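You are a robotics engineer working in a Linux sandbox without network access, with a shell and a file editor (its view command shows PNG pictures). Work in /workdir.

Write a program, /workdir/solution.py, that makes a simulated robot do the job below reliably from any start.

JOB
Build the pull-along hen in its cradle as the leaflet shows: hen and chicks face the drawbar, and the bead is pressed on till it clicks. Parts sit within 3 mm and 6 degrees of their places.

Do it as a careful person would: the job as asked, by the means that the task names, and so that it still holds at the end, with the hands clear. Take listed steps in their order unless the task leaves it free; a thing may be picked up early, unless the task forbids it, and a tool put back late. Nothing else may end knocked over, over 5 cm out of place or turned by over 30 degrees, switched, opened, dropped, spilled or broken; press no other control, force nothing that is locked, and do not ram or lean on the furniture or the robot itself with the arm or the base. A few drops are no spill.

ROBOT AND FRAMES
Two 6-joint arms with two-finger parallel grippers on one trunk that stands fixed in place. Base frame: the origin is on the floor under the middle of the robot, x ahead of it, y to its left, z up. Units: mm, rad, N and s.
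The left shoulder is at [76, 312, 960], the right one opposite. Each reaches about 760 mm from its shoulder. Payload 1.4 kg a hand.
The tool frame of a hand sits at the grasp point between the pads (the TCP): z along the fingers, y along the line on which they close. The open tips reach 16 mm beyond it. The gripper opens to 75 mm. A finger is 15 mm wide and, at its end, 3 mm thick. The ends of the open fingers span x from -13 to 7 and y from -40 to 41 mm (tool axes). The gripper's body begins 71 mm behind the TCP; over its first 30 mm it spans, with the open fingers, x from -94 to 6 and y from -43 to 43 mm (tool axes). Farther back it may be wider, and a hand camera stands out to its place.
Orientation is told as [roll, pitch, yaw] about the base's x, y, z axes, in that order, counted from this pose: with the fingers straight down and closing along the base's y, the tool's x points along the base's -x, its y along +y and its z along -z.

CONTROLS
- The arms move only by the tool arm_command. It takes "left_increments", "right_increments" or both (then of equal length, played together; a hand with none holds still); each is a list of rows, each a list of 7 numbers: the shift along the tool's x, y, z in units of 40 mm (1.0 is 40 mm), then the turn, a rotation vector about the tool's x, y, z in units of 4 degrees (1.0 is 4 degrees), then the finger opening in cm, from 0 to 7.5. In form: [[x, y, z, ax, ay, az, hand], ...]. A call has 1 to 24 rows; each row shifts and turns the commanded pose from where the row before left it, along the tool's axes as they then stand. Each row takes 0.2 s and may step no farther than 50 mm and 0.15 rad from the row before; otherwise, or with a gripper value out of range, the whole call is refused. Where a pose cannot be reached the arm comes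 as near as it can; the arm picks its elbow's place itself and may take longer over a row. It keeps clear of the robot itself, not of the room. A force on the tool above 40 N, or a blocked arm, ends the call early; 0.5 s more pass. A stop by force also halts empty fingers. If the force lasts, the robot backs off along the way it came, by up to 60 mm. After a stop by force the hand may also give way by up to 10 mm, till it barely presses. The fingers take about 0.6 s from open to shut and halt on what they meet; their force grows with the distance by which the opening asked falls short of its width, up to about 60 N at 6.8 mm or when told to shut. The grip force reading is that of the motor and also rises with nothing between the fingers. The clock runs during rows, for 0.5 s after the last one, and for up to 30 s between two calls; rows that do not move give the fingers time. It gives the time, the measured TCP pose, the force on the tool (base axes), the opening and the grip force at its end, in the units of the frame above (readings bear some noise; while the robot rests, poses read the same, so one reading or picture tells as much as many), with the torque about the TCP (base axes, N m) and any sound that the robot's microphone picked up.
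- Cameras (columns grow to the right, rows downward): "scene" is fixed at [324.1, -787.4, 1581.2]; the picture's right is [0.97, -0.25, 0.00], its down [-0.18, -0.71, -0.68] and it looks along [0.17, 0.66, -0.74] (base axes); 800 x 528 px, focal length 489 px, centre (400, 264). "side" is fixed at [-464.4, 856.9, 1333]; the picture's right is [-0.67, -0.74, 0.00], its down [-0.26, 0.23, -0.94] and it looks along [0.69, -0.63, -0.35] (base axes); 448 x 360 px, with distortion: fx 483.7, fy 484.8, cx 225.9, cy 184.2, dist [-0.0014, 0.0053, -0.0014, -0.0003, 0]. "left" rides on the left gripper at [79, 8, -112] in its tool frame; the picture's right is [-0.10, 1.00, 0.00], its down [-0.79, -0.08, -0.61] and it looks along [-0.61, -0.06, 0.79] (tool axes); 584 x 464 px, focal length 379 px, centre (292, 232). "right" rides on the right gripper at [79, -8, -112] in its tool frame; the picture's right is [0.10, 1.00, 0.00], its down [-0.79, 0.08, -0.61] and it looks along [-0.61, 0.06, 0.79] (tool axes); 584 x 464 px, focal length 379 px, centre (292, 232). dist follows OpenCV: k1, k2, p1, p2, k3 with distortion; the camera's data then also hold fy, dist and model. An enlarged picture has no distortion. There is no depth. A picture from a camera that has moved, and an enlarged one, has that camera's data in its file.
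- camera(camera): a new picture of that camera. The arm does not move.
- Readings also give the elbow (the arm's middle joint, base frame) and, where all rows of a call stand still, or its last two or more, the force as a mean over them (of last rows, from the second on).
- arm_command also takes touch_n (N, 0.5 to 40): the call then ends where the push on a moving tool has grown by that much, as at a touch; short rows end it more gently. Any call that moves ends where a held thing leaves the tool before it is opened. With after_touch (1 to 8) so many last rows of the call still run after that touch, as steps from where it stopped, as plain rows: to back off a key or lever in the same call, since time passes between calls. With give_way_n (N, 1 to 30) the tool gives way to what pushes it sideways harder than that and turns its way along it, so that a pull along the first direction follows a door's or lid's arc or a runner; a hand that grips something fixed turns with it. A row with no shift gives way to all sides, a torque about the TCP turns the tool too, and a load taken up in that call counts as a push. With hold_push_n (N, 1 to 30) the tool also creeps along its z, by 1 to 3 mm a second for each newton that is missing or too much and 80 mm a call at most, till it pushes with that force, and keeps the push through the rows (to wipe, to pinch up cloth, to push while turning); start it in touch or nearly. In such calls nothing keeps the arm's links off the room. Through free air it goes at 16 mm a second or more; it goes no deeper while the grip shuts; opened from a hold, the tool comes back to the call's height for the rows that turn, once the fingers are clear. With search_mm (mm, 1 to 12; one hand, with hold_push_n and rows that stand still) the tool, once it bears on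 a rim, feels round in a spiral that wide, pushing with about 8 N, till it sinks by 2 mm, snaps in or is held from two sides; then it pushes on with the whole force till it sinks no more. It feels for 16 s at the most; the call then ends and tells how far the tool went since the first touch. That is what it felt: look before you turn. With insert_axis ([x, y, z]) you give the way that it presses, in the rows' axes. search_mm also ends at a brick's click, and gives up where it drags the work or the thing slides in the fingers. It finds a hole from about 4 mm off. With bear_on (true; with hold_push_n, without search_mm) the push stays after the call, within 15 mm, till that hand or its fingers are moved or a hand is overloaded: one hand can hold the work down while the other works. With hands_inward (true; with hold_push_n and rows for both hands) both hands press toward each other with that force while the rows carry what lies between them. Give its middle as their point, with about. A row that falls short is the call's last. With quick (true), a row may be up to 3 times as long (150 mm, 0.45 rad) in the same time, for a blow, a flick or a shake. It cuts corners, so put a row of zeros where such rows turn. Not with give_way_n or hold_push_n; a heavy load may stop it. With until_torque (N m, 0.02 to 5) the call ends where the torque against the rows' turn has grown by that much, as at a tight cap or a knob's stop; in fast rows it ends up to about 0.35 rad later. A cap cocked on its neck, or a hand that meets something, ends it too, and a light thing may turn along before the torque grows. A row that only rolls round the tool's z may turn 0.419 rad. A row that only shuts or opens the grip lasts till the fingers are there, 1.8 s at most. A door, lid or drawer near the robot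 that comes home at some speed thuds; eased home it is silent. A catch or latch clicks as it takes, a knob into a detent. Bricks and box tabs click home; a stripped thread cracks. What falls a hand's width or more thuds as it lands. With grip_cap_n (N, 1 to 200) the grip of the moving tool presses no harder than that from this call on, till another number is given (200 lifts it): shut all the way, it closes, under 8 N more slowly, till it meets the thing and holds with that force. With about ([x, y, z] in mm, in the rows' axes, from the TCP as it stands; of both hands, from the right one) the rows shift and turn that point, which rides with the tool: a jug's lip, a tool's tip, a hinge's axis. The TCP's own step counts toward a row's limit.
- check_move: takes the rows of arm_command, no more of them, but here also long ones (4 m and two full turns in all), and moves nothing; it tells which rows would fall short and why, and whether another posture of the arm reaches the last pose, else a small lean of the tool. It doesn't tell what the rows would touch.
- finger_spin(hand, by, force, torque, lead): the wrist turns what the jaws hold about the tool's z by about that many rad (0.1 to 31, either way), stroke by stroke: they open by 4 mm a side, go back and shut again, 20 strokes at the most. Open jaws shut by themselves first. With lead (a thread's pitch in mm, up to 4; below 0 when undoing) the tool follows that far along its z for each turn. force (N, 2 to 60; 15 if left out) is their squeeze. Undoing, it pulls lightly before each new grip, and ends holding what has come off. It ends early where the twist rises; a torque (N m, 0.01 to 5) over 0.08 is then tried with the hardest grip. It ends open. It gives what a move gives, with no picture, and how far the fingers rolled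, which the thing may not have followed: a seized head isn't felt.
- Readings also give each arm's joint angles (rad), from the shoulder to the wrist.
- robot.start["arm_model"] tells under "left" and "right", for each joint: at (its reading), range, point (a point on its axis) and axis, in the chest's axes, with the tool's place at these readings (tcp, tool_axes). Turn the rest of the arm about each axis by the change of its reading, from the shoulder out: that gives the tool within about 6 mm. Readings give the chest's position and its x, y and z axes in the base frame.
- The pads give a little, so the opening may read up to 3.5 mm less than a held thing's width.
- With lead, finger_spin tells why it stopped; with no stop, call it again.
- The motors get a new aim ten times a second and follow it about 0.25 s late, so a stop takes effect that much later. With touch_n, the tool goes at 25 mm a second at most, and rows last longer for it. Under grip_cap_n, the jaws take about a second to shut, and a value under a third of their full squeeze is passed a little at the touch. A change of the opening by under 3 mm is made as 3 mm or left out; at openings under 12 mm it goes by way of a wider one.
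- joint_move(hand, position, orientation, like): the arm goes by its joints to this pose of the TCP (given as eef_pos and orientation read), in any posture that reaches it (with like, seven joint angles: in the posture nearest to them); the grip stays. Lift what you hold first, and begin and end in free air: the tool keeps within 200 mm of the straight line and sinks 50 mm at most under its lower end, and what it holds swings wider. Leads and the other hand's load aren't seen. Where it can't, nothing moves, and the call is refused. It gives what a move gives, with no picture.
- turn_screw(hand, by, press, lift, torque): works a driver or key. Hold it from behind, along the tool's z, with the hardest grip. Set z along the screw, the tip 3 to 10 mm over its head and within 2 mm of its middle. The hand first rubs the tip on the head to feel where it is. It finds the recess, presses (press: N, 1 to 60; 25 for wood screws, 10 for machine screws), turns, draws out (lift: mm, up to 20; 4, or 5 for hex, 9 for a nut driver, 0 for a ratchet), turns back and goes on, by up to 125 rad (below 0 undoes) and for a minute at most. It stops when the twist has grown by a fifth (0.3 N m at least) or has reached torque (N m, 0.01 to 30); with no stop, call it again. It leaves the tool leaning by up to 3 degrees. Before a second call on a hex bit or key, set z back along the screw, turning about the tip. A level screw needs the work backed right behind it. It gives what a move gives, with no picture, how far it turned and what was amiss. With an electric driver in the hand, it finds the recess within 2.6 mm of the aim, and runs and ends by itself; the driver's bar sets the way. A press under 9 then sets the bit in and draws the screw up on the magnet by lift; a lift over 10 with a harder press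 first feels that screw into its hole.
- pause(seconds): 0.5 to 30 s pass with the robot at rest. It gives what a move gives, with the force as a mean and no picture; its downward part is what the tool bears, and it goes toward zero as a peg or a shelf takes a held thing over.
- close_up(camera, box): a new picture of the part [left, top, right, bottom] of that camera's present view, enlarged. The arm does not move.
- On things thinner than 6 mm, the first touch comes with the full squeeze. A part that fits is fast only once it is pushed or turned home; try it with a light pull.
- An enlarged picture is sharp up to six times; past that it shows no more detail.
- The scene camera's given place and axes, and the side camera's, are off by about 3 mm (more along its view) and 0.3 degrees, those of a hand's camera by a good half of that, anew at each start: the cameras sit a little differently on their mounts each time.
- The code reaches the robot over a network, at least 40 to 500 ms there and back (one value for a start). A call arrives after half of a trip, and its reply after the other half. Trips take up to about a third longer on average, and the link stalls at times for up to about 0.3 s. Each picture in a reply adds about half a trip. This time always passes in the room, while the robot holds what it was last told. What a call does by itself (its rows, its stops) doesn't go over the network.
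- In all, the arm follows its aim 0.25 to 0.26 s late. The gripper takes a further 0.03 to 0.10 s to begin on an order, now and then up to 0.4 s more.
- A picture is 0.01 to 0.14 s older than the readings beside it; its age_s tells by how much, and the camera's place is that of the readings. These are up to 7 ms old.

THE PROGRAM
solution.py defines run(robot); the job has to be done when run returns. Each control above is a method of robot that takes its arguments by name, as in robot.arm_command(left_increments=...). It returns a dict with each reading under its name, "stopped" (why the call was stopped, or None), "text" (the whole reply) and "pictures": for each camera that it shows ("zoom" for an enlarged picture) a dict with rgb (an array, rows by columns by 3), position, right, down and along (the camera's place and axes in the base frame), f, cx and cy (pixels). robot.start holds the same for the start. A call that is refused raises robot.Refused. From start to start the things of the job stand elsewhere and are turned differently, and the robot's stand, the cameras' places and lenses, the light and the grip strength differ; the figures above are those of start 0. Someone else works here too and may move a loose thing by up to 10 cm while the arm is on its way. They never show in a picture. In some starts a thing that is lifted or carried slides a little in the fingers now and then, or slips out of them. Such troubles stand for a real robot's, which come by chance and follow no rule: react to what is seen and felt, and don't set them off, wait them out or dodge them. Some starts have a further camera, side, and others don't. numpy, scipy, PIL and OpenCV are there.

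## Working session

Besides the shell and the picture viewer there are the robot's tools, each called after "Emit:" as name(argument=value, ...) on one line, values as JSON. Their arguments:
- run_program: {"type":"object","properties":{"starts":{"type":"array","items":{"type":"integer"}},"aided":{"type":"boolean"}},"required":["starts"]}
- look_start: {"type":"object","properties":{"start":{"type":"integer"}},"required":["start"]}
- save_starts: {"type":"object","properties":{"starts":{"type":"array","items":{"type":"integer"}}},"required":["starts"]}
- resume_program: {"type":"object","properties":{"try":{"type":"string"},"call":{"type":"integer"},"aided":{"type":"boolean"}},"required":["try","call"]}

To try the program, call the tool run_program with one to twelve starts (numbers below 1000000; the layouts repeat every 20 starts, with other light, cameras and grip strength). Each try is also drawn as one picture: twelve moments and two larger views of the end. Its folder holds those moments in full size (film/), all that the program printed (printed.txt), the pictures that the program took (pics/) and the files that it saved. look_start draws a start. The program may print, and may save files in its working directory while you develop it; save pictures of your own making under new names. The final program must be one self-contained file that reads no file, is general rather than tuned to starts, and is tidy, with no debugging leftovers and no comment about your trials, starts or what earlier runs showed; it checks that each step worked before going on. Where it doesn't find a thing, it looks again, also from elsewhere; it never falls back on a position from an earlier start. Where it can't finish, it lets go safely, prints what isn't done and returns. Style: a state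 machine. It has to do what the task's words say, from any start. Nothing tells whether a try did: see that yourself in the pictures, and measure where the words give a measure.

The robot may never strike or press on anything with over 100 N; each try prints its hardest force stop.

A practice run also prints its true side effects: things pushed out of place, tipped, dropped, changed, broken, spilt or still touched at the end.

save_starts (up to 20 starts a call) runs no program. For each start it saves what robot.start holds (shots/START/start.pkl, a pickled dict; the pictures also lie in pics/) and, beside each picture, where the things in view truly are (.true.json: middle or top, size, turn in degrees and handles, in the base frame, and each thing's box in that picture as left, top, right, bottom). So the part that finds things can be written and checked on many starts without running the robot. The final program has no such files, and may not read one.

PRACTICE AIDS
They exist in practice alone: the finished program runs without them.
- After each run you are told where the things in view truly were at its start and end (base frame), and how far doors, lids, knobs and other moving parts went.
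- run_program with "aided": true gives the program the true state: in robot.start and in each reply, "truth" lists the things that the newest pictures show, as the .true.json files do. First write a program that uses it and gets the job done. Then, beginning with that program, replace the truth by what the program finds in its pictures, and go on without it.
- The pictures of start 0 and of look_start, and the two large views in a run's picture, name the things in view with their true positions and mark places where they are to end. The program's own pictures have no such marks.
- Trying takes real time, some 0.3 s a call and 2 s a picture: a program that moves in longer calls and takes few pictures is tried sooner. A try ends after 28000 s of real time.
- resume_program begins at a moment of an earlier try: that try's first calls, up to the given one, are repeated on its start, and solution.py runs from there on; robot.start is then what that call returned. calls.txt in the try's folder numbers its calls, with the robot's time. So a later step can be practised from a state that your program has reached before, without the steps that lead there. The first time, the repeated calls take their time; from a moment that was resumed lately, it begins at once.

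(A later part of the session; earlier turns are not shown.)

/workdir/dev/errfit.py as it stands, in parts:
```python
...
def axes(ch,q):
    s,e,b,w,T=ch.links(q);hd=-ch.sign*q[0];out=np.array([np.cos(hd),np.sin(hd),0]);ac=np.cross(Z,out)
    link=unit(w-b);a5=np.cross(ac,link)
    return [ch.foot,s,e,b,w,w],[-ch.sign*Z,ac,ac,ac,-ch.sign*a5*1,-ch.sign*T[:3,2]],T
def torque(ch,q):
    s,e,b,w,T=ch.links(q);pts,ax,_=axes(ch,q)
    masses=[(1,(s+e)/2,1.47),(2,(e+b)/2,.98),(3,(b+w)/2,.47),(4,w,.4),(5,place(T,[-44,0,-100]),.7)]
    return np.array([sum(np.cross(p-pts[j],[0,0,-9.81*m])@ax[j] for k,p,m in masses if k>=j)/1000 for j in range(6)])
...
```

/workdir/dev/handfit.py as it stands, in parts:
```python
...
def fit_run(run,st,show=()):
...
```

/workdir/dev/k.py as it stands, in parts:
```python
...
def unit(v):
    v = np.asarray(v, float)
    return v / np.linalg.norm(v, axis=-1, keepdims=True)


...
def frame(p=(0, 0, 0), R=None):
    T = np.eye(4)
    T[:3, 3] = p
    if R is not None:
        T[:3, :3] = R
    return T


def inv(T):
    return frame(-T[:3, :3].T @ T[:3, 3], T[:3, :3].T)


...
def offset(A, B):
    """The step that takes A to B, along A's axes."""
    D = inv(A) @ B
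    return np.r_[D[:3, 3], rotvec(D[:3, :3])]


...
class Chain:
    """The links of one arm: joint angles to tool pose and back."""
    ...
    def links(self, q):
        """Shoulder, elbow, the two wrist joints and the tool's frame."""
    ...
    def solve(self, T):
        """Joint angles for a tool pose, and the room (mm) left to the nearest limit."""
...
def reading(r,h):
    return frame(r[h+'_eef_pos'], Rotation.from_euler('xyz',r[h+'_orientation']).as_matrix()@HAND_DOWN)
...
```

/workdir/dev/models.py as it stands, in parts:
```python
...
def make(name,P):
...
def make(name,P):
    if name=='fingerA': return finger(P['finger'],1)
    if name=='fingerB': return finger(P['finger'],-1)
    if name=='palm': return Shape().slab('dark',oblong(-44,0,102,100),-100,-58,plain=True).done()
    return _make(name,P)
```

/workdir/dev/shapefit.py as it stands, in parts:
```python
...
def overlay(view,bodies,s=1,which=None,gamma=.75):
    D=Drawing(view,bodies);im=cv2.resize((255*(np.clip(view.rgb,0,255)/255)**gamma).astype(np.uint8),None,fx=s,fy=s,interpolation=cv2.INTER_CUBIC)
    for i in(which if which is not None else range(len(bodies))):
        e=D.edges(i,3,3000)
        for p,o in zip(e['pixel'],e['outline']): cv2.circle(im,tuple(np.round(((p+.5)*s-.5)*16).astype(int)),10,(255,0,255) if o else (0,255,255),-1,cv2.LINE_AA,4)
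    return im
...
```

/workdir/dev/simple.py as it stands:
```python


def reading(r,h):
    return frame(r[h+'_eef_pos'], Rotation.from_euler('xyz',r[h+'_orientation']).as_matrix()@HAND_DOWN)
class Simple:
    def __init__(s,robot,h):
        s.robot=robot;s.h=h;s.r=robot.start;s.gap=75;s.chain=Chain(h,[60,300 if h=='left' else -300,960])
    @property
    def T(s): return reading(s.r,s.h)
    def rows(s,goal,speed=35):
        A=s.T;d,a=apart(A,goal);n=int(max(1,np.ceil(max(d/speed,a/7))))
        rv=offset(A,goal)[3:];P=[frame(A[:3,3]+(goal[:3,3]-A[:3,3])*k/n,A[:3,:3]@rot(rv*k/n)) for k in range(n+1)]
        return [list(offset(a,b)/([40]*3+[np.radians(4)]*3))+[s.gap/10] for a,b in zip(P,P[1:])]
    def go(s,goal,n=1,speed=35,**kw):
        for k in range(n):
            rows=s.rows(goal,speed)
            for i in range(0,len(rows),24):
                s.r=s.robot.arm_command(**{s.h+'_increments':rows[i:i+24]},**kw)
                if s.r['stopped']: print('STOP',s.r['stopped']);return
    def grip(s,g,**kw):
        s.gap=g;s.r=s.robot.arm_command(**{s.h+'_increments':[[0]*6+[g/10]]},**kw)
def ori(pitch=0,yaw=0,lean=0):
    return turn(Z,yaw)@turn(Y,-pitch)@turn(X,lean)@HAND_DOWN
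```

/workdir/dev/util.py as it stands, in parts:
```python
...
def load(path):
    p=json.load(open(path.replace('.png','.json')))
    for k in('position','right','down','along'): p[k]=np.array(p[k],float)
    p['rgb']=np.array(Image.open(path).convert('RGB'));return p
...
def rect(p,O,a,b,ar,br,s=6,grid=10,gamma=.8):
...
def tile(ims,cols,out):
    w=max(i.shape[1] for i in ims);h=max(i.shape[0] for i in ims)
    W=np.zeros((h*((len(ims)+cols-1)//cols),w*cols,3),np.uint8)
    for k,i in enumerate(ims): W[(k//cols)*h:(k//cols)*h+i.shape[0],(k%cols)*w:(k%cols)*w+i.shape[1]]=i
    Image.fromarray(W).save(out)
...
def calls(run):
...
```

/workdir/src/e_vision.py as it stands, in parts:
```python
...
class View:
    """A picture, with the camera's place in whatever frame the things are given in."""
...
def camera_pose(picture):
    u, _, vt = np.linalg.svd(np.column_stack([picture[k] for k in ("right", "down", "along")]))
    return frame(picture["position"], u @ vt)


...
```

Emit:
run_program(starts=[2,7], aided=true)

```text
start 2: the program ran to its end; ended at 317 s after 289 calls; force stops 0; side effects: none; picture: runs/009_start2/film.png
truly, at the start (base frame, mm): red wheel middle [633.0, 325.0, 773.0], turned -89.0 degrees; walnut linchpin middle [558.0, 349.0, 763.0], turned -89.0 degrees; red wheel middle [636.0, 232.0, 773.0], turned -89.0 degrees; walnut linchpin middle [559.0, 301.0, 763.0], turned -89.0 degrees; red wheel middle [703.0, 327.0, 773.0], turned -89.0 degrees; walnut linchpin middle [560.0, 253.0, 763.0], turned -89.0 degrees; red wheel middle [706.0, 233.0, 773.0], turned -89.0 degrees; walnut linchpin middle [561.0, 205.0, 763.0], turned -89.0 degrees; walnut drawbar middle [451.0, 236.0, 745.0], turned -91.0 degrees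; wooden hen middle [633.0, -471.0, 816.0], turned -94.0 degrees; walnut wing middle [483.0, -458.0, 764.0], turned -94.0 degrees; walnut wing middle [478.0, -534.0, 764.0], turned -94.0 degrees; red comb middle [488.0, -392.0, 768.0], turned -94.0 degrees; teal tail feather middle [563.0, -391.0, 786.0], turned -94.0 degrees; orange tail feather middle [558.0, -464.0, 784.0], turned -94.0 degrees; blue tail feather middle [553.0, -538.0, 776.0], turned -94.0 degrees
truly, at the end (base frame, mm): red wheel middle [633.0, 325.0, 773.0], turned -89.0 degrees; walnut linchpin middle [558.0, 349.0, 763.0], turned -89.0 degrees; red wheel middle [636.0, 232.0, 773.0], turned -89.0 degrees; walnut linchpin middle [559.0, 301.0, 763.0], turned -89.0 degrees; red wheel middle [703.0, 327.0, 773.0], turned -89.0 degrees; walnut linchpin middle [560.0, 253.0, 763.0], turned -89.0 degrees; red wheel middle [706.0, 233.0, 773.0], turned -89.0 degrees; walnut linchpin middle [561.0, 205.0, 763.0], turned -89.0 degrees; walnut drawbar middle [451.0, 236.0, 745.0], turned -91.0 degrees; wooden hen middle [633.0, -471.0, 816.0], turned -94.0 degrees; walnut wing middle [483.0, -458.0, 764.0], turned -94.0 degrees; walnut wing middle [478.0, -534.0, 764.0], turned -94.0 degrees; red comb middle [488.0, -392.0, 768.0], turned -94.0 degrees; teal tail feather middle [563.0, -391.0, 786.0], turned -94.0 degrees; orange tail feather middle [558.0, -464.0, 784.0], turned -94.0 degrees; blue tail feather middle [553.0, -538.0, 776.0], turned -94.0 degrees

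start 7: the program ran to its end; ended at 326 s after 290 calls; force stops 0; side effects: none; picture: runs/009_start7/film.png
truly, at the start (base frame, mm): red wheel middle [545.0, 254.0, 773.0], turned -86.0 degrees; walnut linchpin middle [469.0, 274.0, 763.0], turned -86.0 degrees; red wheel middle [552.0, 160.0, 773.0], turned -86.0 degrees; walnut linchpin middle [472.0, 226.0, 763.0], turned -86.0 degrees; red wheel middle [615.0, 258.0, 773.0], turned -86.0 degrees; walnut linchpin middle [475.0, 178.0, 763.0], turned -86.0 degrees; red wheel middle [621.0, 165.0, 773.0], turned -86.0 degrees; walnut linchpin middle [478.0, 130.0, 763.0], turned -86.0 degrees; walnut drawbar middle [386.0, 309.0, 745.0], turned -70.0 degrees; wooden hen middle [626.0, -484.0, 816.0], turned -89.0 degrees; walnut wing middle [476.0, -482.0, 764.0], turned -89.0 degrees; walnut wing middle [477.0, -558.0, 764.0], turned -89.0 degrees; red comb middle [475.0, -416.0, 768.0], turned -89.0 degrees; teal tail feather middle [550.0, -410.0, 786.0], turned -89.0 degrees; orange tail feather middle [551.0, -483.0, 784.0], turned -89.0 degrees; blue tail feather middle [552.0, -557.0, 776.0], turned -89.0 degrees
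truly, at the end (base frame, mm): red wheel middle [545.0, 254.0, 773.0], turned -86.0 degrees; walnut linchpin middle [469.0, 274.0, 763.0], turned -86.0 degrees; red wheel middle [552.0, 160.0, 773.0], turned -86.0 degrees; walnut linchpin middle [472.0, 226.0, 763.0], turned -86.0 degrees; red wheel middle [615.0, 258.0, 773.0], turned -86.0 degrees; walnut linchpin middle [475.0, 178.0, 763.0], turned -86.0 degrees; red wheel middle [621.0, 165.0, 773.0], turned -86.0 degrees; walnut linchpin middle [478.0, 130.0, 763.0], turned -86.0 degrees; walnut drawbar middle [386.0, 309.0, 745.0], turned -70.0 degrees; wooden hen middle [626.0, -484.0, 816.0], turned -89.0 degrees; walnut wing middle [476.0, -482.0, 764.0], turned -89.0 degrees; walnut wing middle [477.0, -558.0, 764.0], turned -89.0 degrees; red comb middle [475.0, -416.0, 768.0], turned -89.0 degrees; teal tail feather middle [550.0, -410.0, 786.0], turned -89.0 degrees; orange tail feather middle [551.0, -483.0, 784.0], turned -89.0 degrees; blue tail feather middle [552.0, -557.0, 776.0], turned -89.0 degrees
```

```bash
cd /workdir; cat runs/009_start2/log.txt | cut -c1-500
```

```text
(array([ 0.27,  0.25,  2.51, -0.45,  0.7 ,  2.41]), np.float64(-52.80966712953485))
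(array([ 0.4 ,  0.04,  2.35, -0.17,  0.8 , -0.61]), np.float64(77.26953785152641))
check every row is in reach
STOP stopped in row 2 (right hand): the force on the tool changed by as much as was asked; the commanded pose now lies on the row's line, as far along as the tool got
-30 [380.3 -57.6 930.1] [411.   95.8 924.3] .0], [0.0, 1.0, 0.0], [0.0, 0.0, 1.0]]
stopped in row 2 (right hand): the force on the tool changed by as much as was asked; the commanded pose now lies on the row's line, as far along as the tool got
```

```bash
cd /workdir/dev && cat > /tmp/f.py <<'EOF'
import sys;sys.path.insert(0,'/workdir/dev')
from handfit import *
st=int(sys.argv[1]);pickle.dump(fit_run(f'009_start{st}',st),open(f'hand009_{st}.pkl','wb'))
EOF
(python3 /tmp/f.py 2 > /tmp/f2.txt &  python3 /tmp/f.py 7 > /tmp/f7.txt; wait); awk 'NR%6==0' /tmp/f2.txt | sed 's/  */ /g'
```

```text
5 left [ 0.56 0.7 1.28 0.77 1.52 -0.82] [ 3.38 -1.8 -0.29] [-0.67 1.5 -2.78] 277 0.99 [0.12 0.23 0.32] 0.5
11 left [ 0.56 0.7 1.28 0.76 1.52 -0.81] [ 2.93 -2.48 -0.1 ] [-0.65 1.48 -2.76] 276 0.98 [0.11 0.23 0.32] 0.4
17 left [-0.06 0.97 0.77 1.22 1.58 -1.51] [ 1.22 -2.22 -0.49] [ 0.17 0.64 -3.2 ] 274 0.98 [0.23 0.26 0.29] 0.4
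23 left [0.61 0.89 0.92 1.23 1.71 0.45] [-0.17 1.9 2.78] [-1.41 -0.29 -3.16] 345 0.98 [0.24 0.19 0.22] 0.4
29 left [0.21 0.78 1.21 1. 1.75 0.74] [ 0.01 -0.45 0.49] [-0.48 -0.33 -3.02] 384 1.0 [0.13 0.26 0.18] 0.5
35 left [0.22 0.78 1.19 1.01 1.75 0.75] [-0.09 -0.31 -0.16] [-0.5 -0.36 -3.06] 372 0.99 [0.13 0.28 0.17] 0.5
41 left [0.37 0.57 1.52 0.75 1.09 0.44] [1.1 1.72 0.79] [-1.49 -0.1 -3.12] 404 0.97 [0.31 0.23 0.3 ] 0.4
47 left [0.74 0.61 1.4 0.65 1.62 1.71] [-4.89 3.02 3.63] [-0.28 -1.59 -2.69] 265 0.96 [0.59 0.5 0.41] 0.8
53 left [0.17 0.78 1.08 1.02 1.56 1.51] [-3.25 -0.14 0.04] [ 0.03 -1.04 -3.2 ] 336 0.96 [0.29 0.37 0.31] 0.6
59 left [ 0.77 0.99 0.75 1.13 1.93 -0.84] [ 1.43 -2.66 0.79] [-0.71 1.55 -2.59] 263 1.0 [0.23 0.41 0.39] 0.3
65 right [0.5 0.72 1.23 0.94 1.31 0.26] [ 4.17 2.32 -3.64] [-2. -1.63 3.61] 398 0.95 [0.28 0.26 0.36] 0.4
71 right [0.47 0.83 1.12 1.02 1.51 0.29] [ 2.85 0.17 -1.47] [-2.26 -1.5 4.34] 325 0.95 [0.2 0.23 0.27] 0.5
77 right [0.38 0.87 0.99 1.3 1.78 1.02] [ 1.3 -0.17 -0.72] [-3.27 0.65 5.1 ] 333 0.95 [0.23 0.23 0.29] 0.4
83 right [0.68 0.58 1.56 0.71 1.88 1.05] [ 4. -0.09 -2.45] [-2.44 0.69 4.98] 266 0.97 [0.27 0.22 0.35] 0.3
89 right [0.18 0.49 1.66 0.76 1.15 0.3 ] [ 1.51 -0.05 -7.06] [-2.48 -1.73 3.32] 444 0.95 [0.27 0.24 0.3 ] 0.7
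95 right [0.18 0.48 1.66 0.74 1.15 0.31] [ 1.53 0.63 -7.17] [-2.52 -1.62 3.26] 454 0.96 [0.27 0.24 0.31] 0.5
101 right [ 0.1 0.88 0.9 1.45 1.21 -0.19] [ 0.87 0.57 -2.04] [-1.53 -3.13 3.3 ] 383 0.95 [0.29 0.23 0.26] 0.6
107 right [ 0.65 0.72 1.12 1.14 1.76 -0.14] [2.92 7.5 1.2 ] [-1.34 -2.18 4.7 ] 321 0.96 [0.25 0.36 0.31] 0.5
113 right [ 0.58 0.59 1.4 0.79 1.76 -1.01] [ 0.98 5.76 -3.12] [ 0.75 -2.4 4.59] 366 0.97 [0.43 0.36 0.46] 0.5
119 right [0.61 0.35 1.84 0.35 1.49 1.64] [ 2.87 -1.16 -10.1 ] [-1.83 1.75 3.76] 286 0.98 [0.52 0.37 0.57] 0.3
```

```bash
cd /workdir/dev && cat > errfit2.py <<'EOF'
from errfit import *
import itertools
def adj_rows(T,p,a):  # twist in tool frame for unit rotation about axis a through p
    return np.r_[T[:3,:3].T@np.cross(a,T[:3,3]-p),T[:3,:3].T@a]
def feats(ch,q,prev):
    pts,ax,T=axes(ch,q);tau=torque(ch,q);J=np.array([adj_rows(T,p,a) for p,a in zip(pts,ax)]).T
    F={}
    F['dq']=(J,.04);F['k']=(J*tau,np.array([1,.002,.003,.02,.03,1]))
    F['sign']=(J*np.tanh(tau/.03),.004)
    F['dir']=(J*np.sign(q-prev),.002)
    F['gain']=(J*(q-[.3,.7,1.2,.9,1.5,0]),.02)
    F['h1']=(np.c_[J*np.sin(q),J*np.cos(q)],.02)
    F['h2']=(np.c_[J*np.sin(2*q),J*np.cos(2*q)],.005)
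    F['h4']=(np.c_[J*np.sin(4*q),J*np.cos(4*q)],.002)
    F['mount']=(np.array([np.r_[e,0,0,0] for e in np.eye(3)]+[adj_rows(frame(),np.array([79,0,-112]),e) for e in np.eye(3)]).T,np.r_[[2]*3,[.003]*3])
    F['baseT']=(np.array([np.r_[T[:3,:3].T@e,0,0,0] for e in np.eye(3)]).T,3)
    F['baseR']=(np.array([adj_rows(T,ch.foot,e) for e in np.eye(3)]).T,.02)
    s,e,b,w,_=ch.links(q);ac=ax[1]
    dirs=[unit(e-s),unit(b-e),unit(w-b)]
    F['twist']=(np.array([adj_rows(T,p,a) for p,d in zip((s,e,b),dirs) for a in(d,np.cross(d,ac))]+[adj_rows(T,w,T[:3,i]) for i in(0,1)]+[adj_rows(T,w,np.cross(ax[4],ax[5])),adj_rows(T,s,np.cross(ac,Z))]).T,.01)
    F['len']=(np.array([np.r_[T[:3,:3].T@d,0,0,0] for d in dirs+[ac,np.cross(ac,Z)]]).T,2)
    F['toolR']=(np.array([adj_rows(frame(),np.zeros(3),e) for e in np.eye(3)]).T,.03)
    return F
def data(st,h):
    D=pickle.load(open(f'hand009_{st}.pkl','rb'));ch=Chain(h,[60,300 if h=='left' else -300,960]);E=[];prev=np.zeros(6)
    for d in D:
        if d['h']!=h: continue
        d['F']=feats(ch,d['q'],prev);prev=d['q']
        if d['support']>.8 and np.sqrt(np.diag(d['cov']))[:3].max()<1: E.append(d)
    return E
def evid(E,keys,show=False):
    A=[];y=[]
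    for d in E:
        L=np.linalg.inv(np.linalg.cholesky(d['cov']+np.diag([.15**2]*3+[.0005**2]*3)))
        A.append(L@np.hstack([d['F'][k][0]*d['F'][k][1] for k in keys]));y.append(L@offset(d['T'],d['true']))
    A=np.vstack(A);y=np.concatenate(y);H=A.T@A+np.eye(A.shape[1]);x=np.linalg.solve(H,A.T@y)
    r=np.array([offset(d['T'],d['true'])-np.hstack([d['F'][k][0]*d['F'][k][1] for k in keys])@x for d in E])
    if show:
        i=0
        for k in keys:
            n=E[0]['F'][k][0].shape[1];v=x[i:i+n]*E[0]['F'][k][1];i+=n;print('   ',k,v*(1 if k in('baseT','len') else np.r_[1,1,1,57.3,57.3,57.3] if k=='mount' else 57.3))
        print('    rms',np.sqrt((r**2).mean(0))*[1,1,1,57,57,57])
    return ((y-A@x)**2).sum()+x@x+np.linalg.slogdet(H)[1],r
if __name__=='__main__':
    sets=[data(st,h) for st in(2,7) for h in('left','right')];print([len(E) for E in sets])
    keys=['dq','mount'];rest=[k for k in sets[0][0]['F'] if k not in keys]
    print([round(evid(E,keys)[0]) for E in sets])
    while rest:
        sc={k:[evid(E,keys+[k])[0] for E in sets] for k in rest};k=min(sc,key=lambda k:sum(sc[k]));print(k,np.round(sc[k]),{kk:round(sum(v)) for kk,v in sc.items()});keys.append(k);rest.remove(k)
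        if len(keys)==8: break
    for E in sets: print();evid(E,keys[:7],True)
EOF
python3 errfit2.py
```

```text
[61, 59, 61, 61]
[15326, 19495, 13933, 8789]
baseR [ 4217. 14971.  5265.  6266.] {'k': 39637, 'sign': 56070, 'dir': 50458, 'gain': 32931, 'h1': 31530, 'h2': 31284, 'h4': 38317, 'baseT': 36867, 'baseR': 30718, 'twist': 47954, 'len': 36694, 'toolR': 57563}
h1 [3148. 5303. 3842. 3526.] {'k': 19736, 'sign': 28511, 'dir': 24494, 'gain': 16914, 'h1': 15818, 'h2': 16256, 'h4': 19295, 'baseT': 16007, 'twist': 29020, 'len': 17122, 'toolR': 30738}
dir [2501. 4069. 2255. 2130.] {'k': 15476, 'sign': 15680, 'dir': 10955, 'gain': 15742, 'h2': 15679, 'h4': 15550, 'baseT': 12616, 'twist': 14838, 'len': 13934, 'toolR': 15852}
baseT [2357. 1747. 1859. 1508.] {'k': 10686, 'sign': 10646, 'gain': 10852, 'h2': 10754, 'h4': 10544, 'baseT': 7470, 'twist': 9717, 'len': 8908, 'toolR': 10989}
h4 [2201. 1728. 1733. 1500.] {'k': 7398, 'sign': 7200, 'gain': 7402, 'h2': 7327, 'h4': 7162, 'twist': 7196, 'len': 7329, 'toolR': 7505}
twist [2100. 1659. 1694. 1503.] {'k': 7095, 'sign': 7088, 'gain': 7179, 'h2': 7147, 'twist': 6956, 'len': 7025, 'toolR': 7197}

    dq [-2.47  0.35  0.56  0.36  3.15  3.23]
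    mount [-1.    0.67 -0.29  0.05  0.14 -0.03]
    baseR [-0.05 -1.8   0.62]
    h1 [ 1.32  0.87 -0.08 -0.25 -2.71  0.02  3.2  -0.16 -0.02  0.56 -0.11  0.1 ]
    dir [-0.07 -0.02  0.01  0.   -0.01  0.  ]
    baseT [ 1.72  0.52 -5.  ]
    h4 [-0.23  0.13  0.03 -0.06 -0.35 -0.02 -0.03 -0.07 -0.02 -0.02  0.21  0.02]
    rms [0.64 0.54 0.5  0.12 0.1  0.09]

    dq [-1.94  0.72  0.6  -2.91 -1.53  4.37]
    mount [-0.91 -1.24 -0.25 -0.06  0.11  0.04]
    baseR [-0.3  -1.65 -0.48]
    h1 [ 1.14  0.15  0.02 -0.1  -1.33 -0.01  2.05  0.37  0.33  0.47  0.54 -0.16]
    dir [-0.1  -0.03 -0.01 -0.01 -0.07 -0.04]
    baseT [-9.51 -9.03  0.78]
    h4 [-0.12 -0.06  0.05 -0.05 -0.08  0.03  0.08  0.04  0.02 -0.01  0.17  0.01]
    rms [0.54 0.61 0.44 0.09 0.09 0.09]

    dq [-1.13  1.5   1.13 -0.09  3.4  -0.07]
    mount [-3.47  2.13  2.04 -0.09  0.05 -0.03]
    baseR [-0.02 -1.77  0.28]
    h1 [ 0.57  0.48 -1.28 -0.28 -2.4  -0.01  1.73 -0.1  -0.48  0.12 -0.09  0.05]
    dir [-0.1  -0.02  0.01 -0.    0.01 -0.01]
    baseT [-2.3  -1.3  -1.13]
    h4 [-0.11  0.05 -0.11 -0.04 -0.32 -0.01 -0.01  0.02  0.06 -0.04  0.16  0.02]
    rms [0.52 0.43 0.35 0.08 0.08 0.08]

    dq [-1.02  0.95  0.45 -2.06 -0.51  1.25]
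    mount [ 0.31  0.37 -0.66  0.06  0.09  0.  ]
    baseR [-0.03 -1.93 -0.26]
    h1 [ 1.09  0.01 -0.12  0.57 -0.82  0.02  1.01  0.22  0.25  1.37  0.97 -0.08]
    dir [-0.1  -0.03  0.    0.   -0.05 -0.03]
    baseT [-3.32 -4.77 -2.6 ]
    h4 [-0.08 -0.07  0.02 -0.01  0.06  0.02  0.14 -0.05  0.01  0.08  0.11 -0.03]
    rms [0.42 0.51 0.41 0.09 0.09 0.07]
```

```bash
cd /workdir/dev && cat > /tmp/g.py <<'EOF'
import sys;sys.path.insert(0,'/workdir/dev')
from errfit2 import *
for st in(2,7):
  for h in('left','right'):
    E=data(st,h);_,r=evid(E,['dq','mount','baseR','h1','baseT','twist'])
    print(st,h)
    for i,(d,rr) in enumerate(zip(E,r)):
        dq=d['q']-E[i-1]['q']
        if np.abs(dq).max()<.06 and i<16: print('  ',np.degrees(dq),d['T'][:3,:3]@rr[:3],np.degrees(d['T'][:3,:3]@rr[3:]))
EOF
python3 /tmp/g.py
```

```text
2 left
   [-0.4  -0.17  0.74  0.    0.    0.  ] [-0.77 -0.53 -0.36] [ 0.08  0.04 -0.03]
   [ 0.4   0.17 -0.74  0.    0.11  0.11] [0.65 1.68 0.54] [-0.01 -0.04  0.21]
   [ 0.4   0.4  -0.8   0.23  0.    0.29] [0.73 1.53 0.72] [-0.03  0.    0.21]
   [-0.34 -0.17  0.92  0.   -0.11 -0.06] [-0.72 -0.63 -0.39] [ 0.06  0.06 -0.06]
   [ 0.11 -0.8   1.32 -0.34  0.    0.06] [-0.21  0.45 -0.36] [0.06 0.08 0.08]
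   [-0.17  0.52 -1.2   0.    0.   -0.06] [-0.65 -0.76  0.2 ] [-0.01 -0.02 -0.04]
   [ 0.    0.   -0.92  0.92  0.    0.  ] [-0.54 -0.65  0.1 ] [ 0.   -0.01 -0.06]
   [ 0.    0.    0.69 -0.4   0.    0.  ] [-0.66 -0.7   0.67] [-0.01 -0.04 -0.04]
2 right
   [ 0.29  0.46 -0.92  0.29  0.    0.29] [ 0.44 -0.82  0.32] [ 0.02  0.04 -0.11]
   [-0.29 -0.17  0.8  -0.11  0.   -0.06] [-0.72  1.32 -0.39] [-0.05  0.15  0.14]
   [-0.52 -0.4   0.92 -0.17  0.   -0.23] [-0.57  1.25 -0.38] [-0.03  0.14  0.13]
   [ 0.29  0.11 -0.52  0.11  0.    0.11] [ 0.43 -0.84 -0.04] [-0.01  0.11 -0.11]
   [ 0.23 -0.63  1.32 -0.52  0.    0.  ] [ 0.46 -0.84 -0.5 ] [-0.03  0.11 -0.15]
   [-0.11  0.52 -1.43  0.4   0.    0.  ] [0.01 0.17 0.16] [ 0.04  0.02 -0.01]
   [ 0.    0.11 -0.97  0.86  0.06  0.  ] [-0.09  0.1  -0.01] [ 0.04  0.09 -0.03]
   [ 0.    0.11  0.17 -0.17  0.    0.  ] [ 0.19 -0.04  0.46] [ 0.05  0.05 -0.  ]
7 left
   [-0.52  0.    0.57  0.   -0.23 -0.11] [-0.61 -0.69 -0.32] [ 0.08  0.01 -0.07]
   [ 0.4   0.11 -0.69  0.06  0.11  0.11] [0.55 1.76 0.37] [ 0.05 -0.05  0.24]
   [ 0.4   0.57 -0.8   0.34  0.    0.17] [0.7  1.54 0.36] [ 0.   -0.04  0.21]
   [-0.29 -0.17  0.52  0.   -0.11 -0.11] [-0.46 -0.62 -0.86] [ 0.07  0.03 -0.05]
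   [ 0.06 -0.74  1.38 -0.34  0.11  0.  ] [ 0.08  0.7  -0.52] [0.07 0.03 0.06]
   [-0.17  0.34 -1.09  0.11 -0.11  0.  ] [-0.79 -0.98  0.37] [ 0.02 -0.08 -0.07]
   [ 0.    0.06 -0.8   0.8   0.    0.  ] [-0.85 -0.74  0.1 ] [ 0.04 -0.02 -0.1 ]
   [ 0.    0.    0.69 -0.4   0.    0.  ] [-0.66 -0.72  0.47] [ 0.   -0.07 -0.08]
7 right
   [ 0.29  0.69 -1.09  0.4   0.    0.29] [ 0.48 -0.83  0.69] [ 0.05  0.07 -0.12]
   [-0.4  -0.17  0.8  -0.23 -0.06  0.  ] [-0.99  1.16 -0.54] [-0.09  0.11  0.09]
   [-0.4  -0.4   0.92 -0.29  0.   -0.29] [-0.63  1.04 -0.53] [-0.06  0.12  0.09]
   [ 0.4   0.23 -0.92  0.23  0.06  0.11] [ 0.67 -1.02  0.37] [-0.01  0.04 -0.17]
   [ 0.11 -0.74  1.72 -0.52 -0.06  0.  ] [ 0.59 -1.   -0.6 ] [-0.07  0.11 -0.14]
   [-0.11  0.52 -1.43  0.29  0.   -0.11] [-0.05  0.25  0.4 ] [-0.01  0.05 -0.01]
   [ 0.    0.11 -0.86  0.92  0.    0.11] [-0.26  0.12 -0.09] [-0.03  0.05 -0.  ]
   [ 0.    0.17  0.17 -0.4   0.    0.  ] [0.04 0.17 0.31] [-0.    0.04 -0.  ]
```

```bash
cd /workdir/dev && cat > /tmp/g.py <<'EOF'
import sys;sys.path.insert(0,'/workdir/dev')
from errfit2 import *
for st in(2,7):
  C=calls(f'009_start{st}')
  for h in('left','right'):
    E=data(st,h);w=np.radians(.125);b=np.zeros(6);prev=None;B=[]
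    for c in C:
        q=np.delete(c['state'][h+'_joint angles'],2)
        if prev is not None: b=np.clip(b+q-prev,-w,w)
        prev=q;B.append(b/w)
    for d in E: d['F']['dir']=(d['F']['dq'][0]*B[d['i']],.002)
    print(st,h,evid(E,['dq','mount','baseR','h1','baseT','twist','dir','k','sign','len'],True)[0])
EOF
python3 /tmp/g.py
```

```text
    dq [-0.81  0.17  1.1  -0.52  0.88  3.13]
    mount [-0.94  0.8   0.44  0.01  0.02 -0.03]
    baseR [-0.06 -1.75  0.2 ]
    h1 [ 0.16  0.35 -0.27  0.2  -0.37  0.01  0.38  0.49  0.07  0.38 -1.08  0.05]
    baseT [ 0.81  1.03 -3.12]
    twist [ 0.05 -0.44  0.4  -0.39 -0.17 -0.2   0.07  0.07 -0.14 -0.32]
    dir [-0.09 -0.04  0.01 -0.01 -0.03  0.  ]
    k [ 0.    0.03 -0.03  0.12  3.14  0.  ]
    sign [0.   0.   0.01 0.03 0.13 0.  ]
    len [ 0.3   0.76 -1.37 -2.38 -0.04]
    rms [0.53 0.51 0.47 0.1  0.09 0.08]
2 left 1775.9957534557539
    dq [-0.71  0.67  0.82 -3.21 -2.89  4.47]
    mount [-0.96 -1.23 -0.22 -0.01  0.01  0.04]
    baseR [-0.24 -1.69 -0.18]
    h1 [ 0.23  0.33 -0.21  0.16  0.12 -0.01  0.6  -0.43  0.13  0.41 -0.14 -0.15]
    baseT [-9.8  -8.26  3.32]
    twist [ 0.22 -0.07  0.22  0.05  0.02 -0.07 -0.03  0.09 -0.04 -0.42]
    dir [-0.1  -0.04 -0.   -0.01 -0.07 -0.05]
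    k [ 0.   -0.    0.11  0.45  1.18 -0.  ]
    sign [ 0.    0.01  0.01  0.02  0.1  -0.  ]
    len [-1.26  1.6   3.22 -2.36  0.59]
    rms [0.5  0.53 0.44 0.07 0.07 0.08]
2 right 1497.7100927045021
    dq [-0.46  0.32  0.26 -0.41  1.49 -0.03]
    mount [-3.42  2.05  2.57  0.01  0.06 -0.03]
    baseR [-0.08 -1.7   0.11]
    h1 [-0.21 -0.11 -0.35  0.05 -0.52 -0.04  0.2   0.48 -0.06  0.32 -0.41 -0.06]
    baseT [-4.05 -0.28 -1.72]
    twist [ 0.1  -0.37  0.3  -0.36  0.05 -0.22 -0.09 -0.03  0.08 -0.13]
    dir [-0.11 -0.04  0.01  0.   -0.01 -0.02]
    k [ 0.    0.08  0.03  0.01  1.54 -0.  ]
    sign [ 0.    0.    0.    0.01  0.15 -0.  ]
    len [ 1.25  0.63  0.06 -2.99  1.06]
    rms [0.43 0.36 0.3  0.08 0.07 0.07]
7 left 1301.5968720973167
    dq [-0.24  0.3   0.55 -1.47 -1.77  1.28]
    mount [ 0.4   0.35 -0.57  0.01 -0.01  0.  ]
    baseR [ 0.01 -1.83 -0.06]
    h1 [ 0.06  0.75 -0.27 -0.02  0.3  -0.01  0.13  0.26  0.17  0.46 -0.08 -0.13]
    baseT [-4.43 -4.79  0.43]
    twist [-0.06  0.06  0.05  0.1   0.02  0.07  0.05  0.06 -0.07 -0.37]
    dir [-0.1  -0.04  0.01  0.01 -0.05 -0.03]
    k [ 0.   -0.01  0.09  0.41  1.49  0.  ]
    sign [0.   0.   0.01 0.04 0.04 0.  ]
    len [-0.09  1.73  2.67 -0.41  0.05]
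    rms [0.41 0.43 0.38 0.07 0.07 0.06]
7 right 1256.4916250150518
```

```bash
cd /workdir/dev && cat > /tmp/g.py <<'EOF'
import sys;sys.path.insert(0,'/workdir/dev')
from handfit import *
C=calls('009_start2');S={n:make(n,P) for n in('fingerA','fingerB')}
F=[c for c in C if c['file'] and c['tag']=='fingers'][:2]+[[c for c in C if c['file']][k] for k in(30,80)]
ims=[]
for c in F:
    p=load(c['file']);v=View(p);B=[]
    for h in('left','right'):
        T=reading(c['state'],h);g=c['state'][h+'_finger_gap'];B+=[(S['fingerA'],T@frame([0,g/2,0])),(S['fingerB'],T@frame([0,-g/2,0]))]
    ims.append(overlay(v,B,gamma=.55))
tile(ims,2,'/tmp/a.png')
EOF
python3 /tmp/g.py
```

```text
(no output)
```

View /tmp/a.png

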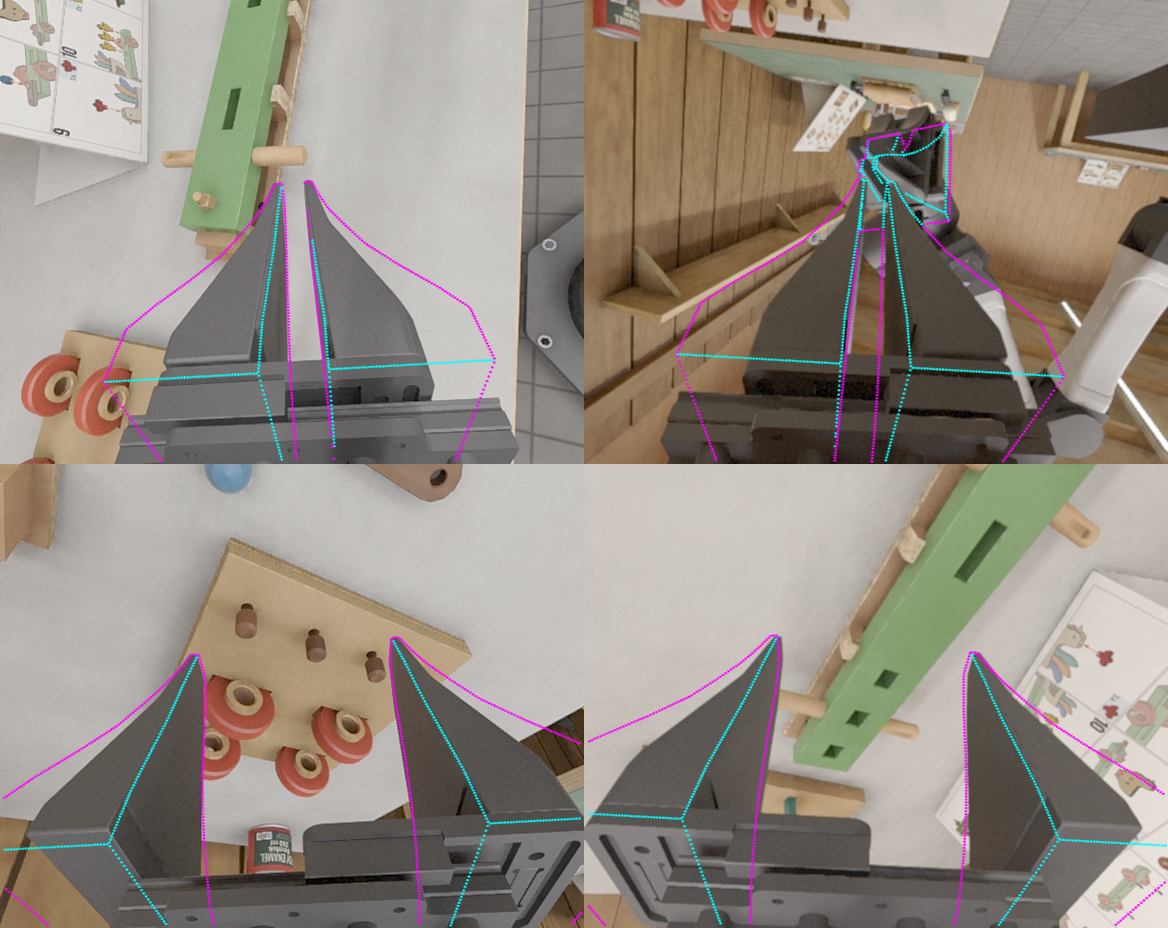

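```bash
cd /workdir/dev
python3 - <<'EOF'
from shapefit import *
ims=[]
for st in range(20):
    p=load(f'/workdir/shots/{st}/pics/000_scene.png')
    ims.append(rect(p,[0,0,740],[0,-1,0],[1,0,0],(-500,700),(300,1000),s=.3,grid=100,gamma=1))
tile(ims,4,'/tmp/a.png')
s=pickle.load(open('/workdir/shots/0/start.pkl','rb'));print({k:v for k,v in s['pictures']['left'].items() if k!='rgb'}, s.keys())
print({k:v for k,v in s['pictures']['side'].items() if k!='rgb'})
print([ (st,np.round(pickle.load(open(f'/workdir/shots/{st}/start.pkl','rb'))['pictures']['scene']['position']).tolist()) for st in range(20)])
print([ (st,np.round(pickle.load(open(f'/workdir/shots/{st}/start.pkl','rb'))['chest position']).tolist()) for st in range(0,20,3)])
EOF
```

```text
{'position': array([ 174.5,  476.4, 1106.3]), 'right': array([0.09, 1.  , 0.01]), 'down': array([ 0.79, -0.08,  0.61]), 'along': array([ 0.61, -0.05, -0.79]), 'f': 379.0, 'cx': 292.0, 'cy': 232.0, 'age_s': 0.028} dict_keys(['stopped', 'text', 't', 'left_eef_pos', 'left_orientation', 'left_ft_force', 'left_moment', 'left_finger_gap', 'left_grip_force', 'left_joint angles', 'left_elbow', 'right_eef_pos', 'right_orientation', 'right_ft_force', 'right_moment', 'right_finger_gap', 'right_grip_force', 'right_joint angles', 'right_elbow', 'chest position', 'chest axes', 'pictures', 'arm_model'])
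{'position': array([-464.4,  856.9, 1333. ]), 'right': array([-0.67, -0.74,  0.  ]), 'down': array([-0.26,  0.23, -0.94]), 'along': array([ 0.69, -0.63, -0.35]), 'f': 483.7, 'cx': 225.9, 'cy': 184.2, 'fy': 484.8, 'dist': array([-0.  ,  0.01, -0.  , -0.  ,  0.  ]), 'model': 'radial', 'age_s': 0.11}
[(0, [324.0, -787.0, 1581.0]), (1, [371.0, 786.0, 1497.0]), (2, [-68.0, 267.0, 1723.0]), (3, [140.0, 493.0, 1725.0]), (4, [262.0, 588.0, 1684.0]), (5, [926.0, 1043.0, 1584.0]), (6, [126.0, 448.0, 1759.0]), (7, [779.0, 607.0, 1618.0]), (8, [437.0, 1134.0, 1599.0]), (9, [137.0, 948.0, 2171.0]), (10, [-270.0, -547.0, 1968.0]), (11, [41.0, 343.0, 1760.0]), (12, [281.0, -781.0, 1646.0]), (13, [467.0, 771.0, 1524.0]), (14, [362.0, 786.0, 1475.0]), (15, [389.0, -868.0, 1500.0]), (16, [-41.0, 301.0, 1743.0]), (17, [229.0, 1050.0, 1700.0]), (18, [170.0, 444.0, 1648.0]), (19, [423.0, -898.0, 1504.0])]
[(0, [-0.0, 0.0, 960.0]), (3, [-0.0, -0.0, 960.0]), (6, [0.0, -0.0, 960.0]), (9, [0.0, -0.0, 960.0]), (12, [0.0, -0.0, 960.0]), (15, [-0.0, 0.0, 960.0]), (18, [-0.0, -0.0, 960.0])]
```

View /tmp/a.png

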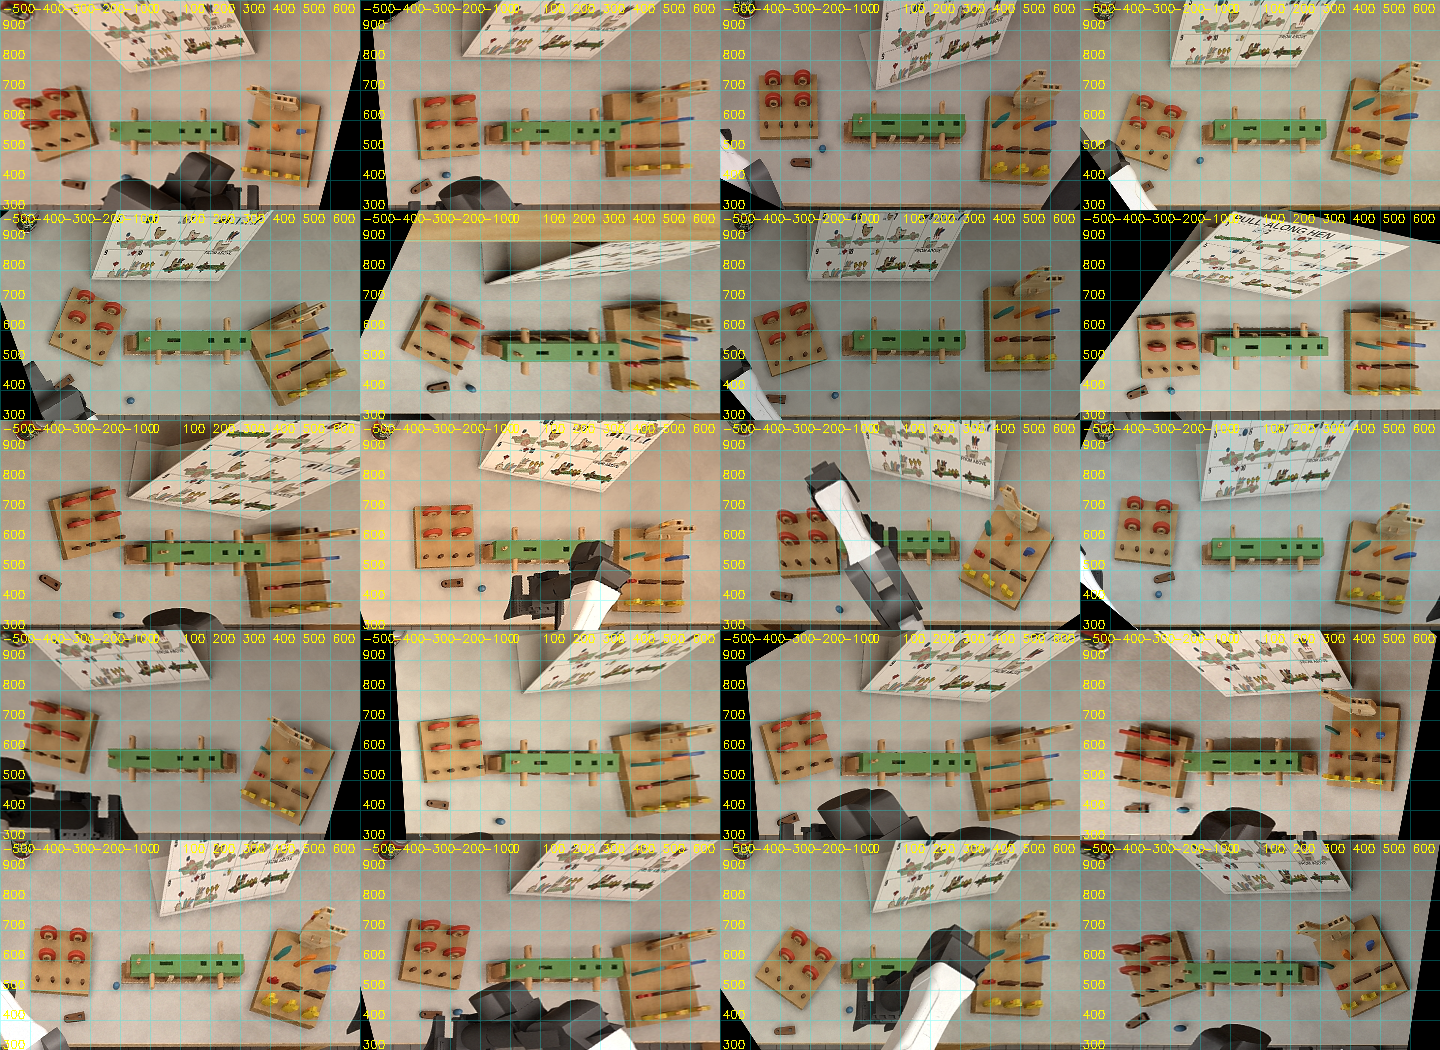

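```bash
cd /workdir && python3 - <<'EOF'
import pickle,numpy as np
s=pickle.load(open('shots/0/start.pkl','rb'));print(repr(s['pictures']['left']['right']),s['pictures']['left']['position'].tolist(),s['left_eef_pos'],s['left_orientation'],s['arm_model']['left'])
log=pickle.load(open('runs/009_start2/calls.pkl','rb'))
for l in log[1:6]: print(l[0],list(l[2].keys()))
print([l[2]['text'] for l in log if l[0]=='camera'][0])
import sys;sys.path.insert(0,'dev')
import os;os.chdir('dev')
from shapefit import *
for st in range(0,20,3):
  s=pickle.load(open(f'../shots/{st}/start.pkl','rb'))
  print(st,[ (offset(reading(s,h),camera_pose(s['pictures'][h])).round(2).tolist(),s['pictures'][h]['f']) for h in('left','right')], list(s['pictures']))
EOF
```

```text
array([0.0936, 0.9955, 0.0094]) [174.5, 476.4, 1106.3] [254.5, 471.5, 994.8] [0.01, 0.002, 0.005] {'at': [-0.61872, 0.07802, 0.0, 1.68616, 1.37305, 1.5797, -0.61366], 'range': [[-2.58309, 3.01942], [-1.53589, 2.05949], [0.0, 0.0], [0.03491, 3.05433], [-1.53589, 1.53589], [0.03491, 3.10669], [-2.05949, 2.05949]], 'point': [[60.0, 300.0, -40.9], [76.3, 311.6, 0.0], [76.3, 311.6, 0.0], [93.1, 323.5, 263.2], [298.3, 469.7, 275.0], [330.7, 492.8, 201.2], [298.5, 470.2, 165.7]], 'axis': [[0.0, 0.0, -1.0], [-0.58, 0.8146, 0.0], [0.0, 0.0, 0.0], [-0.58, 0.8146, 0.0], [-0.58, 0.8146, 0.0], [0.8146, 0.58, 0.0043], [0.0017, -0.0098, 1.0]], 'slides': [False, False, False, False, False, False, False], 'tcp': [254.3, 471.3, 34.8], 'tool_axes': [[-1.0, -0.0051, 0.0016], [-0.0051, 0.9999, 0.0098], [-0.0017, 0.0098, -1.0]]}
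arm_command ['stopped', 'text', 't', 'left_eef_pos', 'left_orientation', 'left_ft_force', 'left_moment', 'left_finger_gap', 'left_grip_force', 'left_joint angles', 'left_elbow', 'right_eef_pos', 'right_orientation', 'right_ft_force', 'right_moment', 'right_finger_gap', 'right_grip_force', 'right_joint angles', 'right_elbow', "left joints allow a turn about the tool's z of", 'chest position', 'chest axes', 'truth', 'pictures']
arm_command ['stopped', 'text', 't', 'left_eef_pos', 'left_orientation', 'left_ft_force', 'left_moment', 'left_finger_gap', 'left_grip_force', 'left_joint angles', 'left_elbow', 'right_eef_pos', 'right_orientation', 'right_ft_force', 'right_moment', 'right_finger_gap', 'right_grip_force', 'right_joint angles', 'right_elbow', "left joints allow a turn about the tool's z of", 'chest position', 'chest axes', 'truth', 'pictures']
camera ['stopped', 'text', 'taken', 'truth', 'pictures']
arm_command ['stopped', 'text', 't', 'left_eef_pos', 'left_orientation', 'left_ft_force', 'left_moment', 'left_finger_gap', 'left_grip_force', 'left_joint angles', 'left_elbow', 'right_eef_pos', 'right_orientation', 'right_ft_force', 'right_moment', 'right_finger_gap', 'right_grip_force', 'right_joint angles', 'right_elbow', "left joints allow a turn about the tool's z of", 'chest position', 'chest axes', 'truth', 'pictures']
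camera ['stopped', 'text', 'taken', 'truth', 'pictures']
taken
0 [([80.2, 6.41, -111.28, -0.5, -0.55, 1.6], 379.0), ([79.91, -6.86, -112.43, -0.53, -0.49, 1.42], 379.0)] ['scene', 'right', 'left', 'side']
3 [([79.98, 6.81, -111.76, -0.5, -0.55, 1.6], 379.0), ([80.0, -6.72, -112.38, -0.53, -0.48, 1.42], 379.0)] ['scene', 'right', 'left', 'side']
6 [([79.92, 6.7, -111.73, -0.5, -0.55, 1.6], 379.0), ([79.75, -7.01, -112.5, -0.53, -0.49, 1.41], 379.0)] ['scene', 'right', 'left', 'side']
9 [([80.09, 6.55, -111.36, -0.5, -0.55, 1.6], 379.0), ([79.96, -7.07, -112.44, -0.53, -0.48, 1.42], 379.0)] ['scene', 'right', 'left', 'side']
12 [([79.89, 6.9, -111.48, -0.5, -0.55, 1.6], 379.0), ([79.86, -6.92, -112.68, -0.53, -0.48, 1.42], 379.0)] ['scene', 'right', 'left', 'side']
15 [([79.98, 6.63, -111.74, -0.5, -0.55, 1.6], 379.0), ([79.6, -7.21, -112.58, -0.54, -0.48, 1.42], 379.0)] ['scene', 'right', 'left', 'side']
18 [([79.64, 7.22, -111.65, -0.5, -0.55, 1.6], 379.0), ([79.82, -6.92, -112.52, -0.53, -0.48, 1.41], 379.0)] ['scene', 'right', 'left', 'side']
```

```bash
cd /workdir/dev && python3 - <<'EOF'
from shapefit import *
for st in(2,7):
  C=calls(f'009_start{st}')
  for h in('left','right'):
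    M=np.array([offset(reading(c['state'],h),camera_pose(c['r']['pictures'][h])) for c in C if c['name']=='camera' and c['kw']['camera']==h])
    print(st,h,M.mean(0),M.std(0)*[1,1,1,57,57,57]); print(M[:16:2,:3].T)
EOF
```

```text
2 left [  80.01    6.82 -111.58   -0.5    -0.55    1.6 ] [0.18 0.2  0.19 0.08 0.06 0.04]
[[  80.14   79.84   80.12   79.77   80.03   80.1    79.83   79.96]
 [   6.92    6.82    6.55    7.      6.52    6.94    6.61    6.87]
 [-111.51 -112.11 -111.56 -111.66 -111.4  -111.54 -111.8  -111.36]]
2 right [  79.77   -7.01 -112.58   -0.53   -0.49    1.42] [0.2  0.2  0.19 0.07 0.05 0.05]
[[  79.92   80.02   79.65   79.75   80.04   79.6    79.53   80.12]
 [  -6.96   -7.01   -7.08   -7.06   -6.77   -6.96   -6.88   -7.07]
 [-112.83 -112.62 -112.76 -112.53 -112.53 -112.68 -112.83 -112.66]]
7 left [  79.98    6.81 -111.54   -0.5    -0.55    1.6 ] [0.18 0.21 0.2  0.09 0.07 0.04]
[[  79.94   79.92   80.17   79.84   79.74   79.89   79.9    80.07]
 [   6.74    6.73    6.91    6.96    7.01    6.9     6.86    6.75]
 [-111.43 -111.83 -111.65 -111.5  -111.66 -111.61 -111.41 -111.37]]
7 right [  79.8    -7.   -112.58   -0.53   -0.48    1.42] [0.2  0.21 0.23 0.07 0.06 0.04]
[[  79.59   80.09   79.51   79.74   79.87   79.79   79.31   79.97]
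 [  -7.11   -6.89   -6.52   -6.62   -6.76   -6.72   -6.9    -7.22]
 [-112.77 -112.67 -112.73 -111.92 -112.58 -112.55 -112.81 -112.79]]
```

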